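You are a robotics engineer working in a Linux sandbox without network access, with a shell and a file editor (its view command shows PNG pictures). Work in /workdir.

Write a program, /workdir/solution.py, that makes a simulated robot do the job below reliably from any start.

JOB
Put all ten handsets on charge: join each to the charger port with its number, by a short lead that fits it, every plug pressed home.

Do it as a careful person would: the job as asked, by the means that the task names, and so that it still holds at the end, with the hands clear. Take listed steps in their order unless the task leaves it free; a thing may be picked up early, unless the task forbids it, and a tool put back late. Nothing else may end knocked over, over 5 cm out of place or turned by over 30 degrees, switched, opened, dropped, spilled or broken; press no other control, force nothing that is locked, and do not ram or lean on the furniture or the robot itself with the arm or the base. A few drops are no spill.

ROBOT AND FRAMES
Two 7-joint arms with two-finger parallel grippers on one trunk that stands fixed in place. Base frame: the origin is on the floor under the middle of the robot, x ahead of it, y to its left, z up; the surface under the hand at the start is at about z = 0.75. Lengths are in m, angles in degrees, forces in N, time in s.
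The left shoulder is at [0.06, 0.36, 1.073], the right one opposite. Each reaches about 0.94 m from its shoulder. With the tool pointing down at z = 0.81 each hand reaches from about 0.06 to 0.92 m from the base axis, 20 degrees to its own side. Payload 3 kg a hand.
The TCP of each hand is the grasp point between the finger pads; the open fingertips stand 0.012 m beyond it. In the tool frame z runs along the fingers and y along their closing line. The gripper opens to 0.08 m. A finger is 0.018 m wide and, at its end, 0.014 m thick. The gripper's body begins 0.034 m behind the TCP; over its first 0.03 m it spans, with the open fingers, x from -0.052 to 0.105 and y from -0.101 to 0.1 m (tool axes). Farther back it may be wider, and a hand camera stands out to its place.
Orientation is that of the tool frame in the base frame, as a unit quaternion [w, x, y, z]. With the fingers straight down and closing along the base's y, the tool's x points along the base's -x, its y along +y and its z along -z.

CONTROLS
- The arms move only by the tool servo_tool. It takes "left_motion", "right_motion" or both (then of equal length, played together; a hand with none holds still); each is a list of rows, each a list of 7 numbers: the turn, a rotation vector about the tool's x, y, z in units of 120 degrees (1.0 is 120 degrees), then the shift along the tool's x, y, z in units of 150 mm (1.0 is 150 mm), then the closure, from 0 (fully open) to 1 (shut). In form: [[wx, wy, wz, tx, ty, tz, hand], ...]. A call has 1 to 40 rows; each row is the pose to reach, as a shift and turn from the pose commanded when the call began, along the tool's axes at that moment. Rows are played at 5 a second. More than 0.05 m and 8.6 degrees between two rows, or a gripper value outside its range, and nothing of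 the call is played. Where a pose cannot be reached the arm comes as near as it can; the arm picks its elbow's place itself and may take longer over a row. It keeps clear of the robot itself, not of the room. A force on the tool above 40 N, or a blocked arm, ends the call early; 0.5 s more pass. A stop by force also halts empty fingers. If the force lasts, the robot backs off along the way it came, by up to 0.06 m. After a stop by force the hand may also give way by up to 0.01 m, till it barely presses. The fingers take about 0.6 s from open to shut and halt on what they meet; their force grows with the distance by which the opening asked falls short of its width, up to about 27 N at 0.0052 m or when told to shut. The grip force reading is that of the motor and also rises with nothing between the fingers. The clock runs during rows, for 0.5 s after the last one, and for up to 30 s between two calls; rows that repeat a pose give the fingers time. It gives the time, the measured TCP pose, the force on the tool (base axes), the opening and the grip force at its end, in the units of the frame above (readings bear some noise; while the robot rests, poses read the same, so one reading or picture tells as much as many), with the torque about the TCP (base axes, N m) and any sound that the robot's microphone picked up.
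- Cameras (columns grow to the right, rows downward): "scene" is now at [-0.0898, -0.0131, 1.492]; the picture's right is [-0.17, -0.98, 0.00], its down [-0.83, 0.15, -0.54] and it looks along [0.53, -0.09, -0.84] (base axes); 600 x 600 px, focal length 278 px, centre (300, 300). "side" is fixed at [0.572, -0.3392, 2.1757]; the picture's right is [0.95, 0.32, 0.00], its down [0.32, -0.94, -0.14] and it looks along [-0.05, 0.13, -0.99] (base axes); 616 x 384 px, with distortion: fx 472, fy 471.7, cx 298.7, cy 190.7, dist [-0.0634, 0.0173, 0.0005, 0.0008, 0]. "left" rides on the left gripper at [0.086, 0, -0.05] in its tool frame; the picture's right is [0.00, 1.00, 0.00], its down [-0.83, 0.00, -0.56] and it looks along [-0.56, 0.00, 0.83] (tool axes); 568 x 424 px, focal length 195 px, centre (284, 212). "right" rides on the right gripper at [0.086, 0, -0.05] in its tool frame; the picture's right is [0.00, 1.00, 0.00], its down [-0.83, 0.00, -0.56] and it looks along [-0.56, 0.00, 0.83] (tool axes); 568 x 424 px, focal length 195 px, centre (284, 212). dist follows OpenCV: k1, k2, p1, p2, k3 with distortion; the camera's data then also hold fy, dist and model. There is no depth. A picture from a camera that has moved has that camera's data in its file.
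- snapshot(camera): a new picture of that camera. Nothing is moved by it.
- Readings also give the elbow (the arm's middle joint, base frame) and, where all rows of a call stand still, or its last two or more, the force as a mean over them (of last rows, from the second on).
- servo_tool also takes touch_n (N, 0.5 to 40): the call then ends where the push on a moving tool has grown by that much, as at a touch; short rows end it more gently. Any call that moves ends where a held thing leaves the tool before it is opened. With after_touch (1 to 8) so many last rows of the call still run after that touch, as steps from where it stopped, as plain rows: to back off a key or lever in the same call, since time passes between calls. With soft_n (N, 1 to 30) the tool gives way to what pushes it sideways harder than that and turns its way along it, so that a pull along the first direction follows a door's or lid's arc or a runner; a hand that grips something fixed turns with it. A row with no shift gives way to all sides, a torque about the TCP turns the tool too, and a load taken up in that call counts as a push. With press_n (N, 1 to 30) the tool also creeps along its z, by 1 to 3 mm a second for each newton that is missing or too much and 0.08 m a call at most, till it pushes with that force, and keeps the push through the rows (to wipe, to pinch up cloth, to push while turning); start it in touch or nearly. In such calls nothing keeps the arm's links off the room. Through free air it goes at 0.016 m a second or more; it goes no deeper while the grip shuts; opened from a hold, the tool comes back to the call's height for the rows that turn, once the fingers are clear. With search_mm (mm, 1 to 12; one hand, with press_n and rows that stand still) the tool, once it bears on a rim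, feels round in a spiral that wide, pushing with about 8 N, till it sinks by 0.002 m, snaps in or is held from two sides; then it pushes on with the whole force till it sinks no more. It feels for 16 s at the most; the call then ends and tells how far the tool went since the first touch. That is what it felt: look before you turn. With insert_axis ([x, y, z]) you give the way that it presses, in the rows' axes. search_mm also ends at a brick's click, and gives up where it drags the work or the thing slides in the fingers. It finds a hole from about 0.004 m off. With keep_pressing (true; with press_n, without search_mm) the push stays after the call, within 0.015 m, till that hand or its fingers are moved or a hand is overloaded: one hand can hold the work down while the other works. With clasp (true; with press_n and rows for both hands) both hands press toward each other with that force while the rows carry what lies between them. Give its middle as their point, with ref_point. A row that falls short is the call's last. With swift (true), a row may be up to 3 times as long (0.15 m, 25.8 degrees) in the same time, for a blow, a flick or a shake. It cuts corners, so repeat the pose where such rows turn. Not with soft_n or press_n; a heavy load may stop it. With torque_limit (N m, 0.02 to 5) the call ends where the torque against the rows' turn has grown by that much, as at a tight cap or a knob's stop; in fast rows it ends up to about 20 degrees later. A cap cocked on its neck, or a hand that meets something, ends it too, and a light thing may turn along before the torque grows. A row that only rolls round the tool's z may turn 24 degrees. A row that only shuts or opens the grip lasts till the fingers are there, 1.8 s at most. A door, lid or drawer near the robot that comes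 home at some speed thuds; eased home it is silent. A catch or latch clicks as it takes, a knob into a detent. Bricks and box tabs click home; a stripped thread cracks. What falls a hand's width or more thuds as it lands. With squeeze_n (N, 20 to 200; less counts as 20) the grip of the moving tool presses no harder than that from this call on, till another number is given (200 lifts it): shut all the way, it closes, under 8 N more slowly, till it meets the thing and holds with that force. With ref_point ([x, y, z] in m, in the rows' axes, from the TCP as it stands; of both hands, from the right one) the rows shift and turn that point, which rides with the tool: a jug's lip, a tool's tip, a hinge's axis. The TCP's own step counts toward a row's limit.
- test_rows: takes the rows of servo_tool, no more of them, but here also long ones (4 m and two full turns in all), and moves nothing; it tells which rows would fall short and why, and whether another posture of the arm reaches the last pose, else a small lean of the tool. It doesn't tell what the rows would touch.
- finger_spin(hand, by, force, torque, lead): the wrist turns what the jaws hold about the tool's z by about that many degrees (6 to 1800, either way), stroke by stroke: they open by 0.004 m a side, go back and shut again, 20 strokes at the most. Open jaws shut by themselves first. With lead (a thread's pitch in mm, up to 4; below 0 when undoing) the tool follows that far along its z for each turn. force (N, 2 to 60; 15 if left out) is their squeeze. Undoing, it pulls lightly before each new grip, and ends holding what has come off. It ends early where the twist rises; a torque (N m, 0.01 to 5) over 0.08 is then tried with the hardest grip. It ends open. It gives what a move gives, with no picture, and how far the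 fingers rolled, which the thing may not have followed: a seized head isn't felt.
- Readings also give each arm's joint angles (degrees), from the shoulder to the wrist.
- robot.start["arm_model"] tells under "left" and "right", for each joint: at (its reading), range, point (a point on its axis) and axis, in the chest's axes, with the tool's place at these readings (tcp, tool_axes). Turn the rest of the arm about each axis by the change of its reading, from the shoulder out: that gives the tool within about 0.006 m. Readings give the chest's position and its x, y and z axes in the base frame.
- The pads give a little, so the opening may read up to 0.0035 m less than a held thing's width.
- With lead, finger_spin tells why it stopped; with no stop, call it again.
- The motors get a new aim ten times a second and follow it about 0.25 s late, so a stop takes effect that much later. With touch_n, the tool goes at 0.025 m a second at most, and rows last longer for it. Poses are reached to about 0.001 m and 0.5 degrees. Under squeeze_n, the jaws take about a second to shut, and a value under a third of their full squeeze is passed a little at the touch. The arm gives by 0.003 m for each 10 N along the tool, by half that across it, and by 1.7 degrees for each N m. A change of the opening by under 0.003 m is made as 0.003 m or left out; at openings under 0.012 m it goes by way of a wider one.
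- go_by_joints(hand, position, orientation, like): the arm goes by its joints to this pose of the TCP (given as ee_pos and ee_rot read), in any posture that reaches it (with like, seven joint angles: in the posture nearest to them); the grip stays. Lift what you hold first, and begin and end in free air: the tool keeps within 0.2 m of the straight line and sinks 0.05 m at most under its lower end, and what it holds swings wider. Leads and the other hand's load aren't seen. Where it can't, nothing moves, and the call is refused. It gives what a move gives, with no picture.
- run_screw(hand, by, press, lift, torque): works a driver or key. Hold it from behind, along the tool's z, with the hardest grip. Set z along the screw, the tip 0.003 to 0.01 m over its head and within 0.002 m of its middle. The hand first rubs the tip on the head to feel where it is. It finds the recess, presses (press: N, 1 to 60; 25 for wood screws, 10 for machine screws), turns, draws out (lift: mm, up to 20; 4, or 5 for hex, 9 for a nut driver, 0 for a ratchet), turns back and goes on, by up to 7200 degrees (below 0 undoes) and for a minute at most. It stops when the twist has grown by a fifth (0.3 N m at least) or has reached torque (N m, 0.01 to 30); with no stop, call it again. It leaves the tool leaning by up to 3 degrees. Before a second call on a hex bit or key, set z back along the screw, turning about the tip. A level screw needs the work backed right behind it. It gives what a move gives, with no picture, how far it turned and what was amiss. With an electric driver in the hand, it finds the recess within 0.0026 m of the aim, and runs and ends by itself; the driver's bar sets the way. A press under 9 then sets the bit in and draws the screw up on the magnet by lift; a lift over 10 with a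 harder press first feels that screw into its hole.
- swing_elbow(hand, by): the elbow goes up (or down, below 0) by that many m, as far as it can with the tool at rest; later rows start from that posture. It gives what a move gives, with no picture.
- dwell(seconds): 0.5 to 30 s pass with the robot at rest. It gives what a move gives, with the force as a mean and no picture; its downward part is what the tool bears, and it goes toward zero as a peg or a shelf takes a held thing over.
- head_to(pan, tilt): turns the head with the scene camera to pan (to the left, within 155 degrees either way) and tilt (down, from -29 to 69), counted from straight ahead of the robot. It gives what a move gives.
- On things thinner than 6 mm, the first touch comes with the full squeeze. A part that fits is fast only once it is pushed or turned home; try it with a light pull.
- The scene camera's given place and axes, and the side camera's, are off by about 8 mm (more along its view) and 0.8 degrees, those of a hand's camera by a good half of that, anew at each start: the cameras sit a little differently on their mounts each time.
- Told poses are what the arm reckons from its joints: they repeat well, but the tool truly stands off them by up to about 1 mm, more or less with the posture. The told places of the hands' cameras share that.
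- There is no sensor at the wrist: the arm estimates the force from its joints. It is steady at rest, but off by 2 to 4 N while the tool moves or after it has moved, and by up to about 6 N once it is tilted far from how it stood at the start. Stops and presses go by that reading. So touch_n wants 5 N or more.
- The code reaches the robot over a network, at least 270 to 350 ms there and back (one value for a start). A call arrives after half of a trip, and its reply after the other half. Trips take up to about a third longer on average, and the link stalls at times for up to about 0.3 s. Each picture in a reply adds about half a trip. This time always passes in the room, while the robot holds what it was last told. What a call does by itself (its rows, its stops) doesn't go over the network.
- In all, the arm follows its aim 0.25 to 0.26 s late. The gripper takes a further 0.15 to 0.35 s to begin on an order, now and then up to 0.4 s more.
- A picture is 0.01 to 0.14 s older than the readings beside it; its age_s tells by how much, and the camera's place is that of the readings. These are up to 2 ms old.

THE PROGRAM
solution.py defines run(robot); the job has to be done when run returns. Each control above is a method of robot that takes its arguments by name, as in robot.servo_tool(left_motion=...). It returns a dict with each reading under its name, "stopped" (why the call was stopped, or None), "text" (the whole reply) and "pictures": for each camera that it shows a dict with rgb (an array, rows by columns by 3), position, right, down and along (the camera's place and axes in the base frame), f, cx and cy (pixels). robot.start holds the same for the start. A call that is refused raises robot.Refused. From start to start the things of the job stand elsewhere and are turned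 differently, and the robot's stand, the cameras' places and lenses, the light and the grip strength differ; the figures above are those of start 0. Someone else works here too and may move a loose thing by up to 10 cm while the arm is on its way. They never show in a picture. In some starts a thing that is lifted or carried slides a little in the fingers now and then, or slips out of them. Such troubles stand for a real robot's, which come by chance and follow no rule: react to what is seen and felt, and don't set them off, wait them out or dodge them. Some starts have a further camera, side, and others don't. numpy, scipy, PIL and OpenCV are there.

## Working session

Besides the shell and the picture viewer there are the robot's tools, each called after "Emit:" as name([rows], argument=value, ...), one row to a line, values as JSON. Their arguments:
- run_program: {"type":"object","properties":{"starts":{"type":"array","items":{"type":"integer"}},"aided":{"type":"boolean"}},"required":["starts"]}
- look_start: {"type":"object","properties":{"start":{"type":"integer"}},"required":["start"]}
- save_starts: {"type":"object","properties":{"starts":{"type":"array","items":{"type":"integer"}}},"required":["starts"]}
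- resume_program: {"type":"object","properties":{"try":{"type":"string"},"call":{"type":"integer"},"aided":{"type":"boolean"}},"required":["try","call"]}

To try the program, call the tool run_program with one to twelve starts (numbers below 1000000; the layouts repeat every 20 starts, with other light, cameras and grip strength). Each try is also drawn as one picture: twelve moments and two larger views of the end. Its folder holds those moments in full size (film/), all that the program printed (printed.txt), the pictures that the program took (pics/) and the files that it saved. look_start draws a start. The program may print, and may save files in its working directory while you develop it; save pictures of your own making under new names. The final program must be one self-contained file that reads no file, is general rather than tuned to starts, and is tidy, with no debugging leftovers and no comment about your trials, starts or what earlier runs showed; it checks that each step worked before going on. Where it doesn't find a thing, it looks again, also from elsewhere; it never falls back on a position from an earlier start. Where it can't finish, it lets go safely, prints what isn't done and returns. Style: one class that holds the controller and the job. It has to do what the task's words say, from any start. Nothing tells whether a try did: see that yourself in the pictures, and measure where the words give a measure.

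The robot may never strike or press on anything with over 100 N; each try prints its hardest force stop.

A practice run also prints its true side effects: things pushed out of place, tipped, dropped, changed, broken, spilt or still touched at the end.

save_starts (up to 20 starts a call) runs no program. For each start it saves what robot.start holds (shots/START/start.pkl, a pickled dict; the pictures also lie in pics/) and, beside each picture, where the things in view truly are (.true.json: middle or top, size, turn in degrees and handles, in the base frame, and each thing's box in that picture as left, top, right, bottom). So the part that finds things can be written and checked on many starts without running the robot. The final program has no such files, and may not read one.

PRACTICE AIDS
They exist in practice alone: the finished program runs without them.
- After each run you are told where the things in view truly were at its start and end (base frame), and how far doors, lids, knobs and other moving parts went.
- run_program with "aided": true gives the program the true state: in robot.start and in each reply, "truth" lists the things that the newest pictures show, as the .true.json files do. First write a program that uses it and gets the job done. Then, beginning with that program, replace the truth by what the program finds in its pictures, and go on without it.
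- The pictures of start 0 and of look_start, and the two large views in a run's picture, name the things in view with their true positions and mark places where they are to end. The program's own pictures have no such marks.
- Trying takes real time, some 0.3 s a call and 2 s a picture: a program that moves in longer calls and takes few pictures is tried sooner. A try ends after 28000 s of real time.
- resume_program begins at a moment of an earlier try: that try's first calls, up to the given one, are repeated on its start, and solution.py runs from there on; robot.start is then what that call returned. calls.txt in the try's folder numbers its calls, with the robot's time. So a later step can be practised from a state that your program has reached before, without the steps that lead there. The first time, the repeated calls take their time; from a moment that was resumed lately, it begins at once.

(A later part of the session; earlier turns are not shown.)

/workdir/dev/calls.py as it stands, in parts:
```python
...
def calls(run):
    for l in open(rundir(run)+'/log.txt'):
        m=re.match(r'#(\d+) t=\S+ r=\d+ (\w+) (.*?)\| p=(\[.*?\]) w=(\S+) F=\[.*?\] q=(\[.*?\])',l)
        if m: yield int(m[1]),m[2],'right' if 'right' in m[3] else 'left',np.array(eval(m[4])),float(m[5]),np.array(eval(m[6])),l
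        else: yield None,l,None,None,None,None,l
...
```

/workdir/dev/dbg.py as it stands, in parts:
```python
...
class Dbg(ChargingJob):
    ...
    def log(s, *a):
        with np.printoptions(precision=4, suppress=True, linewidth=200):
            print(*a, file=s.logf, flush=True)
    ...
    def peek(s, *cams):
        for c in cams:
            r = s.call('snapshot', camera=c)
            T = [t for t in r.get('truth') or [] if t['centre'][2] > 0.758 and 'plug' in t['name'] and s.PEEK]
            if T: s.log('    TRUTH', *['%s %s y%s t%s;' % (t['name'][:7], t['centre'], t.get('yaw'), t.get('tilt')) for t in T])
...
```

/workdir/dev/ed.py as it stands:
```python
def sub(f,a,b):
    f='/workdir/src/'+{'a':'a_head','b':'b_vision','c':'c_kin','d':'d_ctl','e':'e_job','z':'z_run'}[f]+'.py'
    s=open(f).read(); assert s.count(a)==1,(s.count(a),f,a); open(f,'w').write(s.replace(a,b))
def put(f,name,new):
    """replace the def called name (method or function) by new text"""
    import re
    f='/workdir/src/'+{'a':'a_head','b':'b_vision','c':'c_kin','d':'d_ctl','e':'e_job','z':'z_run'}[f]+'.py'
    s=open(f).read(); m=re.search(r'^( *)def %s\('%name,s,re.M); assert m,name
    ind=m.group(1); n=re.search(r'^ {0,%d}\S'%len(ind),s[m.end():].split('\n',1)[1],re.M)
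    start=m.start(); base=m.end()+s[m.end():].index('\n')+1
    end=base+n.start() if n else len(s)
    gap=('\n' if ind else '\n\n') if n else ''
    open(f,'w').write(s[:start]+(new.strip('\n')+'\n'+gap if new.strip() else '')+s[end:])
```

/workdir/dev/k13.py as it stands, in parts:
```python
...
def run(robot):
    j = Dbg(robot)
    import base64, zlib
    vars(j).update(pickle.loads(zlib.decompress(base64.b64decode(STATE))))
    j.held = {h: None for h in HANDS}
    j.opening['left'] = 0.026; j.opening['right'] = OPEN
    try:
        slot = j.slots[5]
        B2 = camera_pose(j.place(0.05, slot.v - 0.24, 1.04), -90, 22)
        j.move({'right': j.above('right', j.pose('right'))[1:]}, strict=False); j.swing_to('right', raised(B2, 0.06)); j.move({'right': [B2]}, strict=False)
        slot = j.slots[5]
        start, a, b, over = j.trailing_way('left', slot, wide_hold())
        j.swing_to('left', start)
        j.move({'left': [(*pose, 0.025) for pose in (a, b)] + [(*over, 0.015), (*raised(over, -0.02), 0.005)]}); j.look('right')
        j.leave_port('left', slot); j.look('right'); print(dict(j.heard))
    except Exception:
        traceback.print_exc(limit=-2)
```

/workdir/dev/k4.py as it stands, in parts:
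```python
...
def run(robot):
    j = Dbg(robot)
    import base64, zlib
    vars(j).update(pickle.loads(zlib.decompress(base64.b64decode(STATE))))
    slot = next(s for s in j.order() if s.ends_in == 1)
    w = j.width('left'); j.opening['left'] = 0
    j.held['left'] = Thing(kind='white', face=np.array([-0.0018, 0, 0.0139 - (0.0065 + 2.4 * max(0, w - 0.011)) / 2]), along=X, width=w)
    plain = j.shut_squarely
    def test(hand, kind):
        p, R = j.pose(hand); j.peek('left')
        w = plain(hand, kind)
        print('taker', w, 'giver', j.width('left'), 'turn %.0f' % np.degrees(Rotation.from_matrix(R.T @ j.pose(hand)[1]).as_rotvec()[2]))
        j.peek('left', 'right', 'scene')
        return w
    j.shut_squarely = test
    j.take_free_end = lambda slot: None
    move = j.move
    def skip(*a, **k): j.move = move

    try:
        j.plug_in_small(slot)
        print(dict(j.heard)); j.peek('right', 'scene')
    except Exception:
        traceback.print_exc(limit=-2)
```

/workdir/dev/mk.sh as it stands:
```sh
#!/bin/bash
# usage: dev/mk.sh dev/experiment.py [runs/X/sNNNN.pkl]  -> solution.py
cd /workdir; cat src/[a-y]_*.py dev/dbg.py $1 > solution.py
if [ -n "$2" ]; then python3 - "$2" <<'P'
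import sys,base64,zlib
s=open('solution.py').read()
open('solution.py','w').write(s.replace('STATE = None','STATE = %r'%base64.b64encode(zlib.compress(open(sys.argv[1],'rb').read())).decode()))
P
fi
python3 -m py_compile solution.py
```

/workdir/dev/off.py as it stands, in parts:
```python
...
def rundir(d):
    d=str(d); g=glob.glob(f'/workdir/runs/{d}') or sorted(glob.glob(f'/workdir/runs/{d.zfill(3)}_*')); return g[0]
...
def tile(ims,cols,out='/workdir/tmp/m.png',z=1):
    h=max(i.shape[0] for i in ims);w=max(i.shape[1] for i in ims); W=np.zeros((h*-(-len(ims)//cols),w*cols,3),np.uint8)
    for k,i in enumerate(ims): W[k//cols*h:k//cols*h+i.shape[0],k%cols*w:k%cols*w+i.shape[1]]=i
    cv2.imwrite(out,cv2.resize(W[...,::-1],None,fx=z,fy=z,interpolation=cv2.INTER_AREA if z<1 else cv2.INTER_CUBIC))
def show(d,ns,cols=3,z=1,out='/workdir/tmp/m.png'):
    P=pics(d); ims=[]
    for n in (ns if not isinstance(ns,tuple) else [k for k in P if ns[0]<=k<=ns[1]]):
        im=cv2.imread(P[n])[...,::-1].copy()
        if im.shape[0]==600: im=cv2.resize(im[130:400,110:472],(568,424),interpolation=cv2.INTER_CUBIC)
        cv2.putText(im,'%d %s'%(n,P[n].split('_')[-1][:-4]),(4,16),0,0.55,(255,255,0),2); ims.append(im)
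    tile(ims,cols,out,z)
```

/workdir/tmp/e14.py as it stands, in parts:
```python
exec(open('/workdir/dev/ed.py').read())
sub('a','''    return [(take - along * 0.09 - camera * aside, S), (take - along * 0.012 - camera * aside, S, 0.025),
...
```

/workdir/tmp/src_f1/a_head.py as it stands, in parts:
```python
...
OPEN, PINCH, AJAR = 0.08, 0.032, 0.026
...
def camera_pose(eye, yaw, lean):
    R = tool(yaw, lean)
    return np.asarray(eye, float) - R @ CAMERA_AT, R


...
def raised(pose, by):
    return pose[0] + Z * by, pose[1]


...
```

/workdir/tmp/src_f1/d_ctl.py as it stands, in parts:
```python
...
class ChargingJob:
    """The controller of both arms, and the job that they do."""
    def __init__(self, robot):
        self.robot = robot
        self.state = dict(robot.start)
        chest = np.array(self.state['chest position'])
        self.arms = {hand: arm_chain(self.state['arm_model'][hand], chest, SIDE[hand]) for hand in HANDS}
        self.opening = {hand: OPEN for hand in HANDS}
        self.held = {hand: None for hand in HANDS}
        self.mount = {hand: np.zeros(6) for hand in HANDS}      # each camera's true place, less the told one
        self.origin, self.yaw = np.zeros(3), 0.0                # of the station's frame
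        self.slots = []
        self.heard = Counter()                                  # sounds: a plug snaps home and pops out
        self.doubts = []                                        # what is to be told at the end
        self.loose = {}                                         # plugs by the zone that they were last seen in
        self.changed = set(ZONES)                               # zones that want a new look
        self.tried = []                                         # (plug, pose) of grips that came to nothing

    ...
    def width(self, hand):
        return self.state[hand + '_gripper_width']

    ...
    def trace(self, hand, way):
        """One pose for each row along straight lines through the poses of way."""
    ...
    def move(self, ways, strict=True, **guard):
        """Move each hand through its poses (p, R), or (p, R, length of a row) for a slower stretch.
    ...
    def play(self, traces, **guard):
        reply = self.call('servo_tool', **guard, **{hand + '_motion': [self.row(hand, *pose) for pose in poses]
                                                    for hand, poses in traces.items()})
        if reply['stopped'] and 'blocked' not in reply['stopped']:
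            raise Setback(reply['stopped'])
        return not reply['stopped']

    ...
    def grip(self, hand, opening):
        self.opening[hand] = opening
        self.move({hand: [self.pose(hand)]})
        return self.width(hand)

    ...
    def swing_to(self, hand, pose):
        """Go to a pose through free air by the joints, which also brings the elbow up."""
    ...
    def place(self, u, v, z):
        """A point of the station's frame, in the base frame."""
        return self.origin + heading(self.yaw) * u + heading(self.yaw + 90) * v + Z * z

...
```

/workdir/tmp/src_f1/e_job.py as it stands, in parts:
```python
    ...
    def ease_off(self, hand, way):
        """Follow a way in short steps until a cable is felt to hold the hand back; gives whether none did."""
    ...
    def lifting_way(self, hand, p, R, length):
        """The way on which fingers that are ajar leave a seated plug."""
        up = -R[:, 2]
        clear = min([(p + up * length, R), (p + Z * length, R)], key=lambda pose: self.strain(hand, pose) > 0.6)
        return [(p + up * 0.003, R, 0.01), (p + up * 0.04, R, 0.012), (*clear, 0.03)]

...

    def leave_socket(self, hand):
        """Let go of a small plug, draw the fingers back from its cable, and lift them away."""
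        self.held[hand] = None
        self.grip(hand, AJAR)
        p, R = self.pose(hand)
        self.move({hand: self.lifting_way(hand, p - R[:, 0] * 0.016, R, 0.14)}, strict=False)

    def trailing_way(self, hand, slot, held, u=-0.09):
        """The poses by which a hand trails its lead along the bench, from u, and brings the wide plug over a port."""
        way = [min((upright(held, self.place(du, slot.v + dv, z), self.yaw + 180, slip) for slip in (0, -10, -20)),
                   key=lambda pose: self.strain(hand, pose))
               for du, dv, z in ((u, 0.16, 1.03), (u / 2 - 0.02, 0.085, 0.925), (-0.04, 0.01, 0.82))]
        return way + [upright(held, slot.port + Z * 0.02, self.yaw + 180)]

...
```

```bash
cd /workdir; ls runs/054_start130 runs/054_start130/film; ls runs/054_start130/pics | wc -l; ls runs/054_start130/pics | tail -30 | tr '\n' ' '; cat runs/054_start130/printed.txt; grep -c . runs/054_start130/calls.txt; grep snapshot runs/054_start130/calls.txt | tail -32 | tr '\n' ';'; cat dev/calls.py | head -20
```

```text
runs/054_start130:
calls.txt
film
film.png
pics
printed.txt
solution.py

runs/054_start130/film:
00_0s.png
01_54s.png
02_111s.png
03_183s.png
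04_290s.png
05_451s.png
06_730s.png
07_904s.png
08_1114s.png
09_1376s.png
10_1693s.png
11_2081s.png
206
834_right.json 834_right.png 838_right.json 838_right.png 875_left.json 875_left.png 879_left.json 879_left.png 906_right.json 906_right.png 911_left.json 911_left.png 914_left.json 914_left.png 919_right.json 919_right.png 923_right.json 923_right.png 932_right.json 932_right.png 936_right.json 936_right.png 950_right.json 950_right.png 954_right.json 954_right.png 992_left.json 992_left.png 997_right.json 997_right.png Not on charge: handsets [2].
970
649 1391.3 s snapshot;651 1393.2 s snapshot;654 1399.8 s snapshot;656 1401.7 s snapshot;658 1403.5 s snapshot;662 1412.1 s snapshot;667 1421.9 s snapshot;671 1429.5 s snapshot;683 1457.8 s snapshot;687 1465.0 s snapshot;723 1528.9 s snapshot;727 1536.7 s snapshot;749 1590.5 s snapshot;754 1600.4 s snapshot;758 1610.3 s snapshot;770 1639.4 s snapshot;774 1647.9 s snapshot;810 1711.0 s snapshot;814 1718.9 s snapshot;840 1790.2 s snapshot;845 1800.1 s snapshot;848 1804.6 s snapshot;853 1813.9 s snapshot;857 1823.3 s snapshot;866 1840.8 s snapshot;870 1848.2 s snapshot;883 1886.0 s snapshot;887 1893.2 s snapshot;925 1966.8 s snapshot;930 1977.0 s snapshot;942 2001.0 s snapshot;946 2007.8 s snapshot;exec(open('/workdir/dev/off.py').read())
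import re,ast
def calls(run):
    for l in open(rundir(run)+'/log.txt'):
        m=re.match(r'#(\d+) t=\S+ r=\d+ (\w+) (.*?)\| p=(\[.*?\]) w=(\S+) F=\[.*?\] q=(\[.*?\])',l)
        if m: yield int(m[1]),m[2],'right' if 'right' in m[3] else 'left',np.array(eval(m[4])),float(m[5]),np.array(eval(m[6])),l
        else: yield None,l,None,None,None,None,l
if __name__=='__main__':
  for run in ('027_start6','027_start17','027_start11','027_start13'):
    v=views(run,n=26)[0]; j=job(v,int(run.split('start')[1])); out=[]; el=[]
    C=list(calls(run))
    for i,(n,c,h,p,w,q,l) in enumerate(C):
        if c.startswith('>> hand_over [left]') and C[i-1][0]:
            n,c,h,p,w,q,l=C[i-1]
            if p[2]>1: continue
            P,R,_,_=forward(j.arms['left'],np.radians(q)); away=(P+R@[0.025,0,-0.06],R)
            f=posture(j.arms['left'],away); f0=posture(j.arms['left'],(P,R))
            r=[x for x in C[i:i+9] if x[0] and x[2]=='left'][1]
            out.append('#%d q4 %d/%d/%d->%d q6 %d/%d st %.1f %.1f%s'%(n,q[3],f0[0][3],f[0][3],r[5][3],q[5],f[0][5],j.strain('left',(P,R)),j.strain('left',away),' STOP' if 'STOP' in r[6] else ''))
        elif n and h=='right':
```

View /workdir/runs/054_start130/film.png

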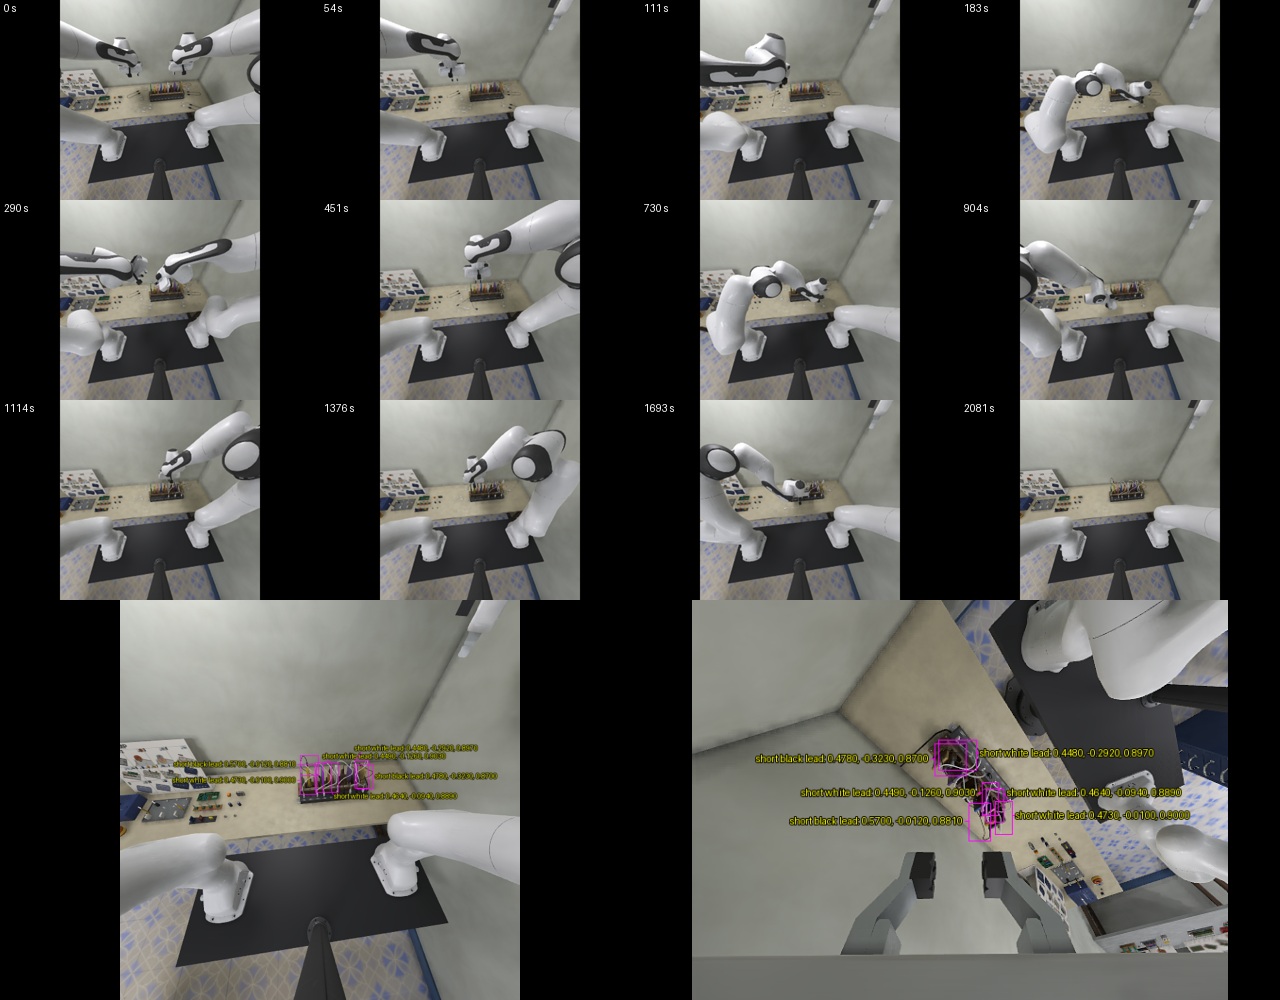

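```bash
cd /workdir; sed -n 596,662p runs/054_start130/calls.txt | tr '\n' ';' | sed 's/servo_tool/s/g; s/ s / /g'; echo; cat > dev/fp.py <<'P'
# pictures of a run without log: python3 dev/fp.py run lo hi [cols] [z]
exec(open('/workdir/dev/off.py').read())
def fpics(d):
    d=rundir(d); G=sorted(glob.glob(d+'/pics/*.png'),key=lambda g:int(os.path.basename(g).split('_')[0]))
    N=[int(l.split()[0]) for l in open(d+'/calls.txt') if 'snapshot' in l]
    return dict(zip(N,G[len(G)-len(N):]))
if __name__=='__main__':
    pics=fpics
    a=sys.argv
    ns=(int(a[2]),int(a[3])) if ',' not in a[2] else [int(x) for x in a[2].split(',')]
    show(a[1],ns,int(a[4]) if len(a)>4 else 3,float(a[5]) if len(a)>5 else 0.8)
P
python3 dev/fp.py 054_start130 600 660 3 0.8
```

```text
596 1273.6 s;597 1275.7 go_by_joints;598 1277.8 s;599 1278.2 snapshot;600 1280.5 s;601 1282.8 s;602 1284.2 s;603 1289.0 s;604 1290.5 go_by_joints;605 1293.9 go_by_joints;606 1296.6 s;607 1298.1 s;608 1299.6 s;609 1301.0 s;610 1302.7 s;611 1304.7 s;612 1307.2 go_by_joints;613 1309.7 s;614 1313.7 s;615 1314.8 s;616 1320.1 s;617 1321.5 s;618 1324.0 s;619 1327.0 s;620 1328.5 s;621 1328.8 snapshot;622 1331.0 s;623 1334.3 go_by_joints;624 1336.1 s;625 1336.5 snapshot;626 1338.8 s;627 1341.0 s;628 1342.5 s;629 1346.5 s;630 1349.6 go_by_joints;631 1352.0 s;632 1353.5 s;633 1356.6 s;634 1358.3 s;635 1360.0 s;636 1361.6 s;637 1363.0 s;638 1364.7 s;639 1370.1 go_by_joints;640 1373.2 s;641 1375.6 s;642 1379.9 s;643 1381.4 s;644 1384.3 s;645 1387.0 s;646 1389.2 go_by_joints;647 1389.6 snapshot;648 1391.0 s;649 1391.3 snapshot;650 1392.8 s;651 1393.2 snapshot;652 1396.1 go_by_joints;653 1399.5 go_by_joints;654 1399.8 snapshot;655 1401.3 s;656 1401.7 snapshot;657 1403.1 s;658 1403.5 snapshot;659 1407.1 go_by_joints;660 1410.3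 go_by_joints;661 1411.7 s;662 1412.1 snapshot;
```

View /workdir/tmp/m.png

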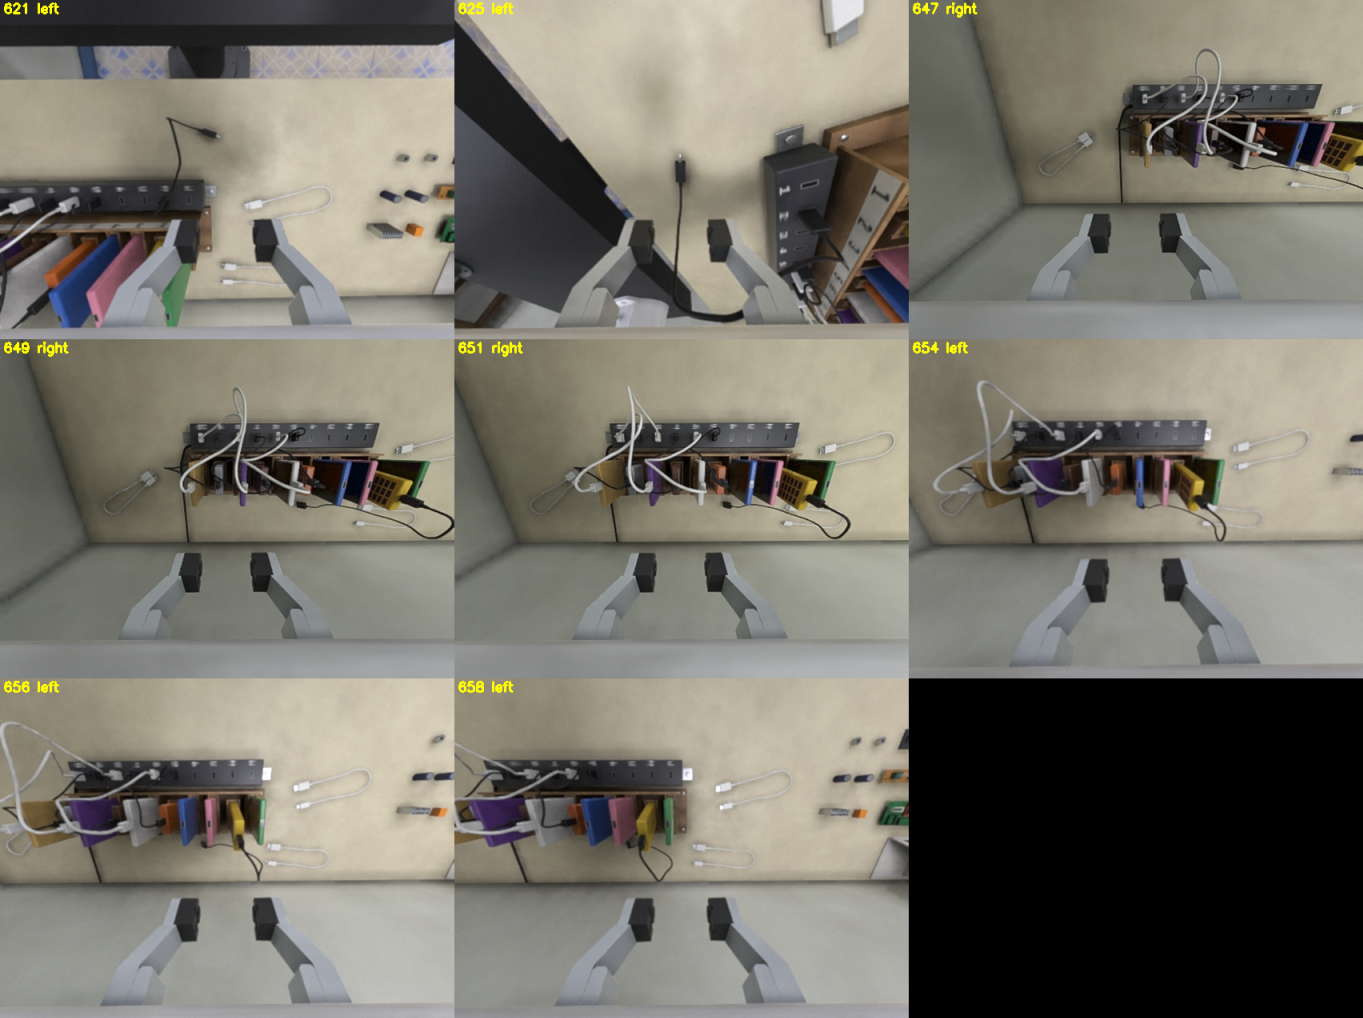

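```bash
cd /workdir; cat > dev/k14.py <<'P'

def run(robot):
    j = Dbg(robot)
    j.arms = ChargingJob(Thing(start=dict(robot.start, arm_model=MODEL))).arms if 0 else j.arms
    j.origin, j.yaw = np.array([0.432, -0.153, 0]), 0
    j.opening['left'] = PINCH; j.opening['right'] = 0
    try:
        v = 0.133
        j.log(j.pose('right'), j.width('right'))
        B2 = camera_pose(j.place(0.03, v + 0.22, 1.0), 90, 30)
        j.swing_to('left', raised(B2, 0.1)); j.move({'left': [B2]}, strict=False)
        j.peek('left', 'right')
        j.grip('right', AJAR); j.peek('left', 'right')
        p, R = j.pose('right')
        for pose in j.trace('right', [(q, S, 0.02) for q, S, _ in j.lifting_way('right', p - R[:, 0] * 0.016, R, 0.14)]):
            j.move({'right': [pose]}, strict=False); j.peek('left')
        print(dict(j.heard))
    except Exception:
        traceback.print_exc(limit=-2)
P
python3 - <<'P'
s=open('/workdir/dev/k14.py').read()
s=s.replace("    j.arms = ChargingJob(Thing(start=dict(robot.start, arm_model=MODEL))).arms if 0 else j.arms\n","")
import pickle
st=pickle.load(open('/workdir/shots/10/start.pkl','rb'))
s=s.replace("    j = Dbg(robot)\n","    robot.start.setdefault('arm_model', MODEL)\n    j = Dbg(robot)\n")
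import json,numpy as np
s='\nMODEL = '+repr(json.loads(json.dumps(st['arm_model'],default=lambda a:np.asarray(a).tolist())))+'\n'+s
open('/workdir/dev/k14.py','w').write(s)
P
dev/mk.sh dev/k14.py; grep -n "snapshot" runs/054_start121/calls.txt | awk '{print $1,$2}' | sed 's/^[0-9]*://' | awk '$1>780 && $1<1120' | tr '\n' ';'
```

```text
792 1671.0;796 1678.8;819 1737.8;822 1742.1;827 1751.4;830 1756.6;835 1766.0;838 1770.5;843 1780.2;846 1785.4;850 1792.7;855 1802.2;863 1815.8;868 1825.7;871 1830.1;876 1839.8;879 1845.7;884 1854.3;896 1887.8;901 1900.5;913 1936.9;918 1947.1;923 1957.0;934 1981.6;939 1991.6;942 1996.9;947 2006.1;950 2011.9;955 2020.9;967 2054.1;972 2064.2;977 2073.2;982 2083.2;985 2087.8;990 2097.1;993 2102.0;997 2108.2;1002 2120.9;1012 2140.3;1016 2146.7;1021 2156.2;1024 2161.3;1029 2170.3;1034 2181.4;1037 2186.0;1042 2195.9;1045 2201.1;1049 2207.5;1054 2218.3;1057 2222.8;1062 2231.7;1065 2237.5;1069 2244.1;1074 2255.2;1086 2288.2;1091 2298.7;1096 2308.8;1107 2332.5;1112 2342.7;1115 2347.7;
```

Emit:
resume_program(try="054_start130", call=642, aided=true)

```text
start 130: the program ran to its end; ended at 1402 s after 25 calls; force stops 0; side effects: none; picture: runs/055_start130/film.png
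truly, at the start (base frame, m): short white lead middle [0.629, 0.173, 0.752]; wide white plug middle [0.599, 0.088, 0.754], turned -96.0 degrees; narrow white plug middle [0.64, 0.084, 0.753], turned 87.0 degrees; short black lead middle [0.254, -0.47, 0.752]; wide black plug middle [0.277, -0.382, 0.754], turned 62.0 degrees; round-pin black plug middle [0.316, -0.404, 0.755], turned 61.0 degrees; short white lead middle [0.454, 0.226, 0.752]; wide white plug middle [0.454, 0.137, 0.754], turned -76.0 degrees; narrow white plug middle [0.495, 0.147, 0.753], turned 107.0 degrees; short white lead middle [0.331, 0.201, 0.752]; wide white plug middle [0.293, 0.12, 0.754], turned -101.0 degrees; narrow white plug middle [0.334, 0.112, 0.753], turned 94.0 degrees; short black lead middle [0.62, -0.46, 0.752]; wide black plug middle [0.588, -0.374, 0.754], turned 82.0 degrees; round-pin black plug middle [0.63, -0.372, 0.754], turned -91.0 degrees; short white lead middle [0.589, -0.532, 0.752]
truly, at the end (base frame, m): short white lead middle [0.629, 0.173, 0.752]; wide white plug middle [0.599, 0.088, 0.754], turned -96.0 degrees; narrow white plug middle [0.64, 0.084, 0.753], turned 87.0 degrees; short black lead middle [0.478, -0.323, 0.87]; wide black plug middle [0.432, -0.287, 0.79], turned -90.0 degrees; round-pin black plug middle [0.508, -0.286, 0.884], turned -90.0 degrees; short white lead middle [0.454, 0.226, 0.752]; wide white plug middle [0.454, 0.137, 0.754], turned -76.0 degrees; narrow white plug middle [0.495, 0.147, 0.753], turned 107.0 degrees; short white lead middle [0.448, -0.292, 0.897]; wide white plug middle [0.433, -0.324, 0.79], turned -90.0 degrees; narrow white plug middle [0.508, -0.324, 0.914], turned 88.0 degrees; short black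 lead middle [0.409, 0.079, 0.76]; wide black plug middle [0.535, 0.078, 0.759], turned 71.0 degrees; round-pin black plug middle [0.415, 0.082, 0.759], turned 53.0 degrees; short white lead middle [0.567, -0.534, 0.752]
{'pop': 2}
```

```bash
cd /workdir; cut -c1-200 runs/055_start130/log.txt; python3 dev/fp.py 055_start130 0 100 4 0.62
```

```text
(array([ 0.5079, -0.0199,  0.8981]), array([[-1.   , -0.002, -0.008],
       [-0.002,  1.   , -0.   ],
       [ 0.008,  0.   , -1.   ]])) 0.007
#1 t=1382.5 r=2 go_by hand=left | p=[0.4618, 0.1008, 1.0997] w=0.0322 F=[0.2, -0.9, 1.1] q=[26, -19, -1, 139, 35, 52, -85] 
#2 t=1384.1 r=4 servo left_=3 | p=[0.4618, 0.1005, 0.9995] w=0.0322 F=[0.9, -1.7, 2.5] q=[29, -10, -1, 145, 45, 39, -96] 
#3 t=1384.1 r=4 snaps camer=left 
#4 t=1384.1 r=5 snaps camer=right 
#5 t=1386.4 r=6 servo right=1 | p=[0.508, -0.0201, 0.8982] w=0.0263 F=[0.4, 0.3, -0.6] q=[52, 17, -15, 124, 7, 40, 32] 
#6 t=1386.4 r=6 snaps camer=left 
#7 t=1386.4 r=7 snaps camer=right 
#8 t=1388.5 r=8 servo right=1 | p=[0.5243, -0.0193, 0.9011] w=0.0263 F=[-1.3, 1.1, -0.9] q=[51, 19, -15, 121, 8, 41, 31] 
#9 t=1388.5 r=9 snaps camer=left 
#10 t=1390.3 r=10 servo right=1 | p=[0.5239, -0.0207, 0.9195] w=0.0263 F=[1.8, -0.4, -1.3] q=[51, 17, -15, 121, 6, 43, 32] 
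#11 t=1390.3 r=11 snaps camer=left 
#12 t=1391.9 r=12 servo right=1 | p=[0.5245, -0.0204, 0.937] w=0.0263 F=[0.5, 2.5, -3.3] q=[51, 15, -15, 120, 6, 46, 32] 
#13 t=1391.9 r=13 snaps camer=left 
#14 t=1393.5 r=14 servo right=1 | p=[0.5243, -0.0197, 0.9545] w=0.0263 F=[0.2, 1.0, -4.5] q=[51, 13, -15, 120, 5, 48, 33] 
#15 t=1393.5 r=15 snaps camer=left 
#16 t=1395.1 r=16 servo right=1 | p=[0.5239, -0.0207, 0.9692] w=0.0263 F=[-1.0, 1.5, -10.7] q=[51, 12, -15, 119, 4, 50, 33] 
#17 t=1395.1 r=17 snaps camer=left 
#18 t=1396.6 r=18 servo right=1 | p=[0.5238, -0.0191, 0.9877] w=0.0263 F=[-6.2, 2.9, -10.6] q=[51, 11, -15, 118, 4, 52, 33]  heard: pop
#19 t=1396.6 r=19 snaps camer=left 
#20 t=1398.4 r=20 servo right=1 | p=[0.5271, -0.0206, 1.0086] w=0.0263 F=[2.5, 1.4, -0.2] q=[51, 9, -15, 117, 3, 54, 34]  heard: pop
#21 t=1398.4 r=21 snaps camer=left 
#22 t=1399.9 r=22 servo right=1 | p=[0.5238, -0.0202, 1.0205] w=0.0263 F=[0.9, 2.1, -1.0] q=[51, 8, -15, 117, 3, 56, 34] 
#23 t=1399.9 r=23 snaps camer=left 
#24 t=1401.5 r=23 servo right=1 | p=[0.5256, -0.02, 1.0383] w=0.0263 F=[-0.1, 1.5, -2.9] q=[50, 7, -15, 114, 2, 59, 34] 
#25 t=1401.5 r=24 snaps camer=left 
```

View /workdir/tmp/m.png

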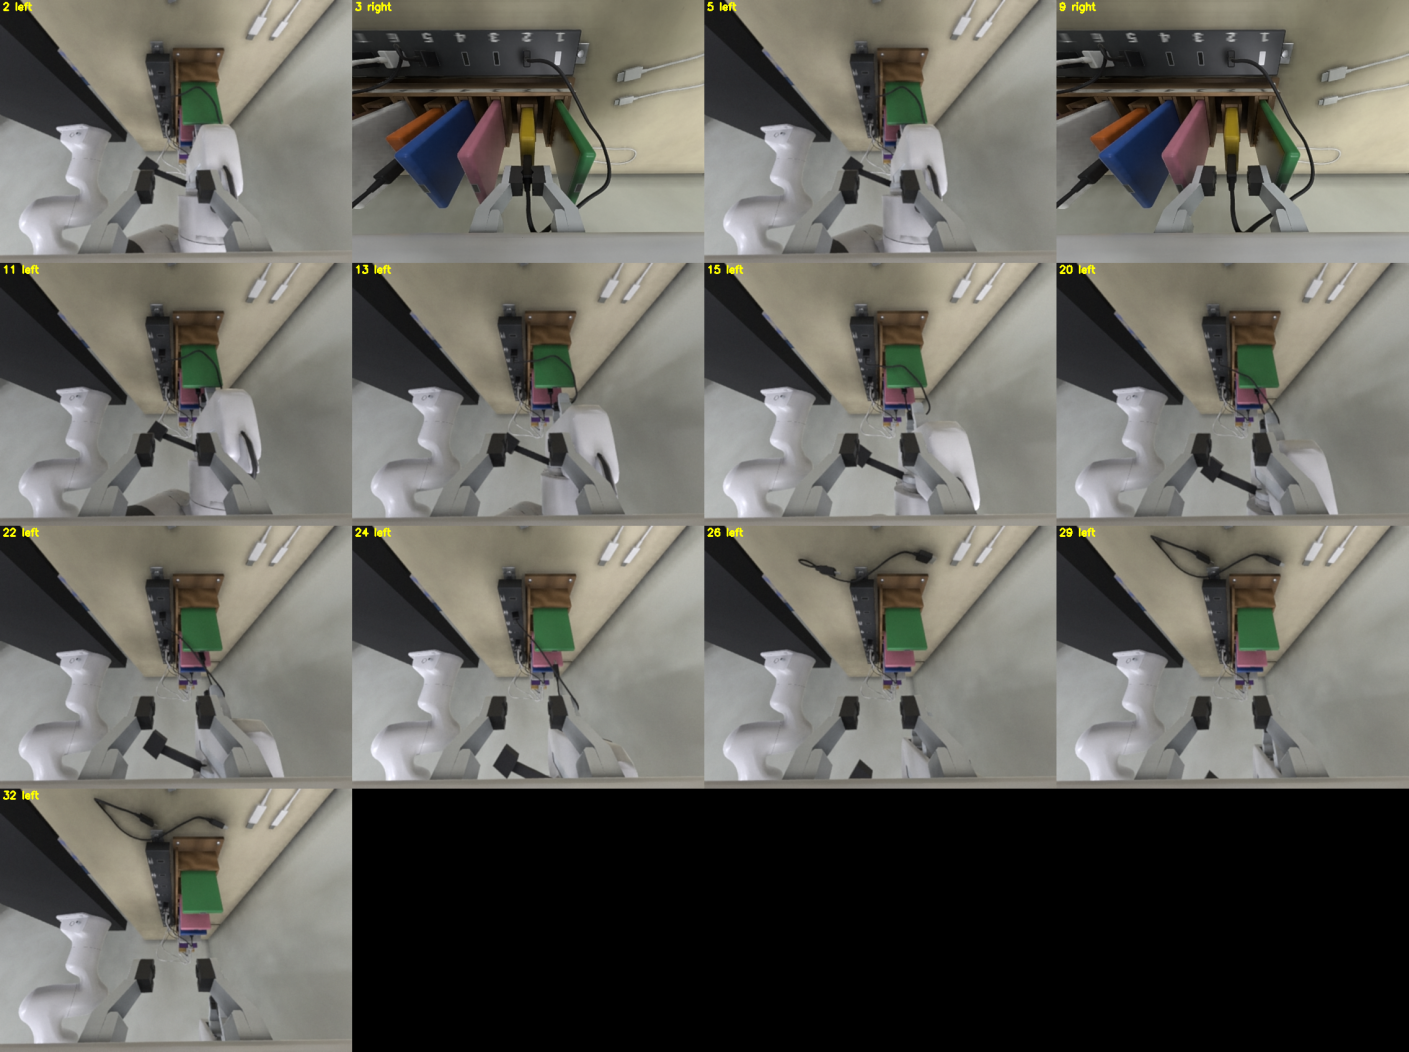

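```bash
cd /workdir; python3 - <<'P'
exec(open('/workdir/dev/off.py').read())
P=pics('055_start130'); ims=[]
im=cv2.imread(P[7])[...,::-1][180:400,200:470]; ims.append(cv2.resize(im,(540,440),interpolation=cv2.INTER_CUBIC))
for n in (9,11,13,15,17):
    im=cv2.imread(P[n])[...,::-1][130:310,250:430]; ims.append(cv2.resize(im,(440,440),interpolation=cv2.INTER_CUBIC))
tile(ims,3,z=0.85)
P
```

```text
(no output)
```

View /workdir/tmp/m.png

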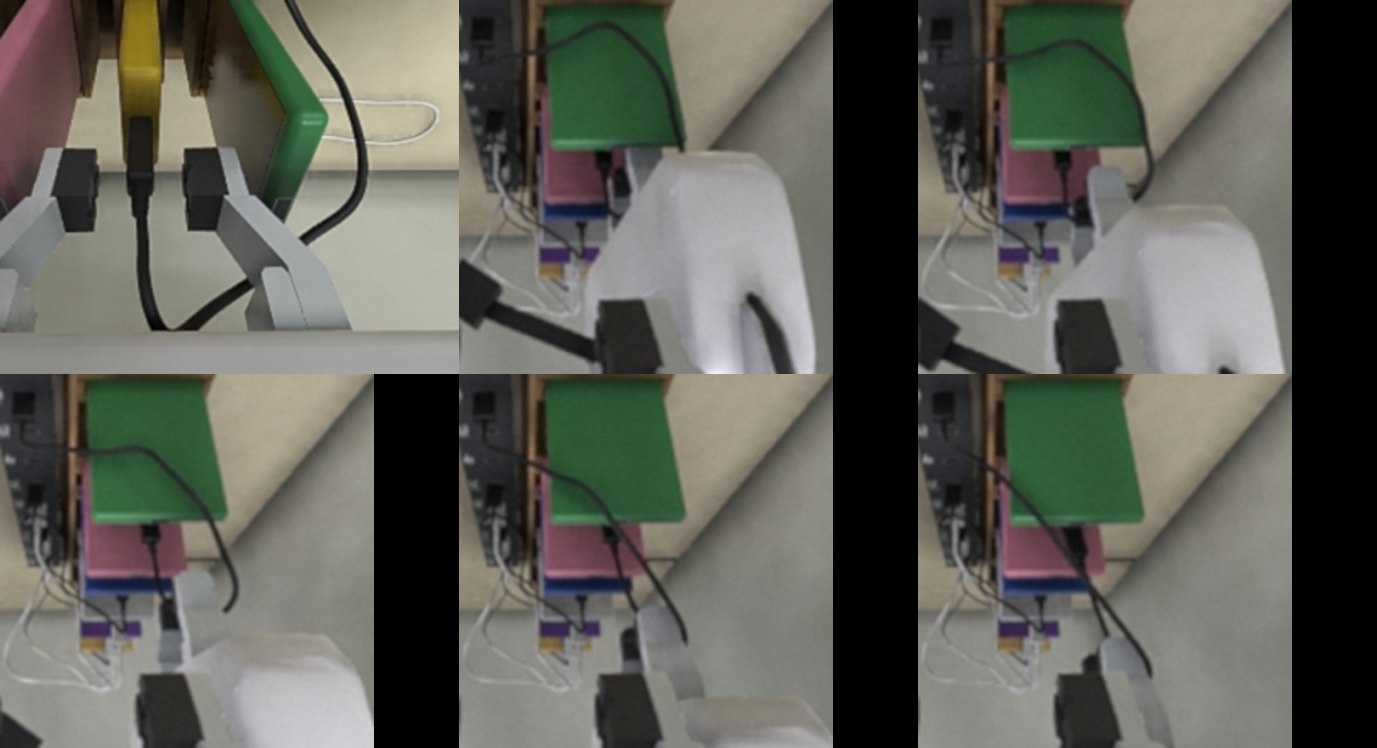

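```bash
cd /workdir; python3 - <<'P'
exec(open('/workdir/dev/ed.py').read())
put('e','leave_socket','''    def leave_socket(self, hand):
        """Let go of a small plug, draw the fingers back from its cable, and lift them away. A cable that runs round
        behind a finger catches on its pad: where the hand feels that, it goes back down and draws forward instead."""
        self.held[hand] = None
        self.grip(hand, AJAR)
        p, R = self.pose(hand)
        for back in (0.016, -0.022, 0.026, -0.032):
            low, *way = self.lifting_way(hand, p - R[:, 0] * back, R, 0.14)
            self.move({hand: [low]}, strict=False)
            if self.ease_off(hand, way):
                return
            self.move({hand: [low]}, strict=False)
''')
s=open('/workdir/dev/k14.py').read()
a=s.index("        j.grip('right', AJAR)"); b=s.index("        print(dict(j.heard))")
s=s[:a]+'''        move = j.move
        def watched(ways, **k):
            move(ways, **k)
            if j.n % 3 == 0: j.peek('left')
        j.move = watched
        j.leave_socket('right'); j.peek('left', 'right')
'''+s[b:]
open('/workdir/dev/k15.py','w').write(s)
P
dev/mk.sh dev/k15.py
```

```text
(no output)
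```

Emit:
resume_program(try="054_start130", call=642, aided=true)

```text
start 130: the program ran to its end; ended at 1455 s after 76 calls; force stops 0; side effects: none; picture: runs/056_start130/film.png
truly, at the start (base frame, m): short white lead middle [0.629, 0.173, 0.752]; wide white plug middle [0.599, 0.088, 0.754], turned -96.0 degrees; narrow white plug middle [0.64, 0.084, 0.753], turned 87.0 degrees; short black lead middle [0.254, -0.47, 0.752]; wide black plug middle [0.277, -0.382, 0.754], turned 62.0 degrees; round-pin black plug middle [0.316, -0.404, 0.755], turned 61.0 degrees; short white lead middle [0.454, 0.226, 0.752]; wide white plug middle [0.454, 0.137, 0.754], turned -76.0 degrees; narrow white plug middle [0.495, 0.147, 0.753], turned 107.0 degrees; short white lead middle [0.331, 0.201, 0.752]; wide white plug middle [0.293, 0.12, 0.754], turned -101.0 degrees; narrow white plug middle [0.334, 0.112, 0.753], turned 94.0 degrees; short black lead middle [0.62, -0.46, 0.752]; wide black plug middle [0.588, -0.374, 0.754], turned 82.0 degrees; round-pin black plug middle [0.63, -0.372, 0.754], turned -91.0 degrees; short white lead middle [0.589, -0.532, 0.752]
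truly, at the end (base frame, m): short white lead middle [0.629, 0.173, 0.752]; wide white plug middle [0.599, 0.088, 0.754], turned -96.0 degrees; narrow white plug middle [0.64, 0.084, 0.753], turned 87.0 degrees; short black lead middle [0.478, -0.323, 0.87]; wide black plug middle [0.432, -0.287, 0.79], turned -90.0 degrees; round-pin black plug middle [0.508, -0.286, 0.884], turned -90.0 degrees; short white lead middle [0.454, 0.226, 0.752]; wide white plug middle [0.454, 0.137, 0.754], turned -76.0 degrees; narrow white plug middle [0.495, 0.147, 0.753], turned 107.0 degrees; short white lead middle [0.448, -0.292, 0.897]; wide white plug middle [0.433, -0.324, 0.79], turned -90.0 degrees; short black lead middle [0.503, 0.006, 0.873]; wide black plug middle [0.434, -0.019, 0.792], turned -90.0 degrees; round-pin black plug middle [0.53, 0.004, 0.831], turned -120.0 degrees; short white lead middle [0.567, -0.534, 0.752]; wide white plug middle [0.513, -0.465, 0.754], turned 111.0 degrees
{'pop': 1}
```

```bash
cd /workdir; grep -v snaps runs/056_start130/log.txt | sed 's/ q=\[[^]]*\]//; s/servo //; s/ r=[0-9]*//; s/ t=[0-9.]*//' | cut -c1-110; python3 - <<'P'
exec(open('/workdir/dev/off.py').read())
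P=pics('056_start130'); ims=[]
for n in P:
    if 'left' in P[n]:
        im=cv2.imread(P[n])[...,::-1][90:310,220:420].copy(); cv2.putText(im,str(n),(4,16),0,0.55,(255,0,0),2); ims.append(im)
tile(ims,7,z=1)
P
```

```text
(array([ 0.5079, -0.0199,  0.8981]), array([[-1.   , -0.002, -0.008],
       [-0.002,  1.   , -0.   ],
       [ 0.008,  0.   , -1.   ]])) 0.007
#1 go_by hand=left | p=[0.4623, 0.1006, 1.0993] w=0.0322 F=[-0.7, 0.0, 0.6] 
#2 left_=3 | p=[0.4609, 0.1004, 1.0001] w=0.0322 F=[0.0, -2.1, 2.4] 
#5 right=1 | p=[0.508, -0.02, 0.8982] w=0.0263 F=[0.6, 1.1, -0.5] 
#6 right=2 | p=[0.5239, -0.0195, 0.9007] w=0.0263 F=[-0.5, 0.7, -0.4] 
#8 right=1 | p=[0.5248, -0.0199, 0.9084] w=0.0263 F=[0.3, 1.0, -3.8] 
#9 right=1 | p=[0.5234, -0.0196, 0.9153] w=0.0263 F=[1.3, -0.3, -1.8] 
#11 right=1 | p=[0.5244, -0.0199, 0.9233] w=0.0263 F=[0.2, 2.3, -3.6] 
#12 right=1 | p=[0.5245, -0.0199, 0.9309] w=0.0263 F=[1.1, 0.7, -1.8] 
#14 right=1 | p=[0.5239, -0.0202, 0.9376] w=0.0263 F=[-0.4, 2.2, -2.3] 
#15 right=1 | p=[0.525, -0.0193, 0.9456] w=0.0263 F=[0.3, 0.5, -3.9] 
#17 right=1 | p=[0.5238, -0.0208, 0.953] w=0.0263 F=[-0.5, -0.1, -3.5] 
#18 right=1 | p=[0.5245, -0.0196, 0.9601] w=0.0263 F=[0.7, 0.0, -6.6] 
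#20 right=1 | p=[0.5242, -0.0201, 0.9693] w=0.0263 F=[-0.8, 2.0, -5.9] 
#21 right=1 | p=[0.525, -0.0193, 0.9772] w=0.0263 F=[-0.6, 0.9, -5.0]  heard: pop
#23 right=1 | p=[0.5232, -0.0203, 0.9817] w=0.0263 F=[-1.7, 2.0, -7.2] 
#24 right=1 | p=[0.5236, -0.0197, 0.9897] w=0.0263 F=[-4.6, 2.1, -11.1] 
#26 right=9 | p=[0.5273, -0.0199, 0.9061] w=0.0263 F=[1.6, 0.1, -1.0] 
#27 right=5 | p=[0.4866, -0.0202, 0.9019] w=0.0263 F=[-0.5, 1.5, 0.0] 
#29 right=1 | p=[0.4866, -0.0194, 0.9093] w=0.0263 F=[-0.5, 1.4, -1.4] 
#30 right=1 | p=[0.4865, -0.0208, 0.916] w=0.0263 F=[1.3, -0.1, -3.0] 
#32 right=1 | p=[0.4869, -0.0202, 0.9243] w=0.0263 F=[0.7, 2.6, -2.1] 
#33 right=1 | p=[0.4853, -0.0204, 0.9308] w=0.0263 F=[1.0, 0.7, -3.3] 
#35 right=1 | p=[0.4872, -0.0195, 0.9385] w=0.0263 F=[0.6, 1.2, -1.2] 
#36 right=1 | p=[0.4858, -0.0195, 0.9457] w=0.0263 F=[0.6, 0.7, -0.8] 
#38 right=1 | p=[0.4865, -0.0203, 0.954] w=0.0263 F=[0.3, 1.5, -1.6] 
#39 right=1 | p=[0.4867, -0.0201, 0.9619] w=0.0263 F=[-0.1, 0.6, -1.6] 
#41 right=1 | p=[0.4864, -0.0202, 0.9688] w=0.0263 F=[0.9, 0.4, -3.8] 
#42 right=1 | p=[0.4866, -0.0204, 0.9771] w=0.0263 F=[0.0, 1.6, -3.0] 
#44 right=1 | p=[0.487, -0.0203, 0.9835] w=0.0263 F=[1.6, 0.2, -5.2] 
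#45 right=9 | p=[0.4854, -0.0191, 0.9022] w=0.0263 F=[-0.6, -0.7, -1.2] 
#47 right=5 | p=[0.534, -0.0209, 0.9005] w=0.0263 F=[0.0, 0.7, 0.8] 
#48 right=1 | p=[0.534, -0.02, 0.9087] w=0.0263 F=[0.0, 0.2, -3.2] 
#50 right=1 | p=[0.5339, -0.0199, 0.9157] w=0.0263 F=[0.1, 2.7, -1.8] 
#51 right=1 | p=[0.5351, -0.0204, 0.9234] w=0.0263 F=[-0.4, 0.9, -1.4] 
#53 right=1 | p=[0.5336, -0.0202, 0.9298] w=0.0263 F=[-0.4, 0.3, -1.1] 
#54 right=1 | p=[0.5345, -0.0206, 0.938] w=0.0263 F=[0.4, 1.0, -3.8] 
#56 right=1 | p=[0.5346, -0.0195, 0.946] w=0.0263 F=[0.8, -0.3, -1.9] 
#57 right=1 | p=[0.5345, -0.0198, 0.9533] w=0.0263 F=[0.8, 1.0, -0.5] 
#59 right=1 | p=[0.5343, -0.0208, 0.9613] w=0.0263 F=[-0.2, 1.6, -1.1] 
#60 right=1 | p=[0.5348, -0.0193, 0.9685] w=0.0263 F=[1.3, 1.5, -1.0] 
#62 right=1 | p=[0.5344, -0.0197, 0.9764] w=0.0263 F=[0.4, 1.1, -2.3] 
#63 right=1 | p=[0.5343, -0.0199, 0.9838] w=0.0263 F=[0.7, 0.5, -2.0] 
#65 right=1 | p=[0.5351, -0.0205, 0.9919] w=0.0263 F=[1.4, 1.2, -1.5] 
#66 right=1 | p=[0.5344, -0.0194, 0.9996] w=0.0263 F=[0.9, 0.4, -1.8] 
#68 right=1 | p=[0.5351, -0.0205, 1.0078] w=0.0263 F=[1.0, 2.8, -2.6] 
#69 right=1 | p=[0.5352, -0.0199, 1.0142] w=0.0263 F=[0.8, 0.3, -1.6] 
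#71 right=1 | p=[0.5348, -0.0194, 1.0234] w=0.0263 F=[1.7, 0.9, -2.1] 
#72 right=1 | p=[0.5349, -0.0205, 1.03] w=0.0263 F=[-0.1, 1.1, -1.7] 
#74 right=1 | p=[0.5349, -0.02, 1.0378] w=0.0263 F=[1.1, 1.0, -3.4] 
```

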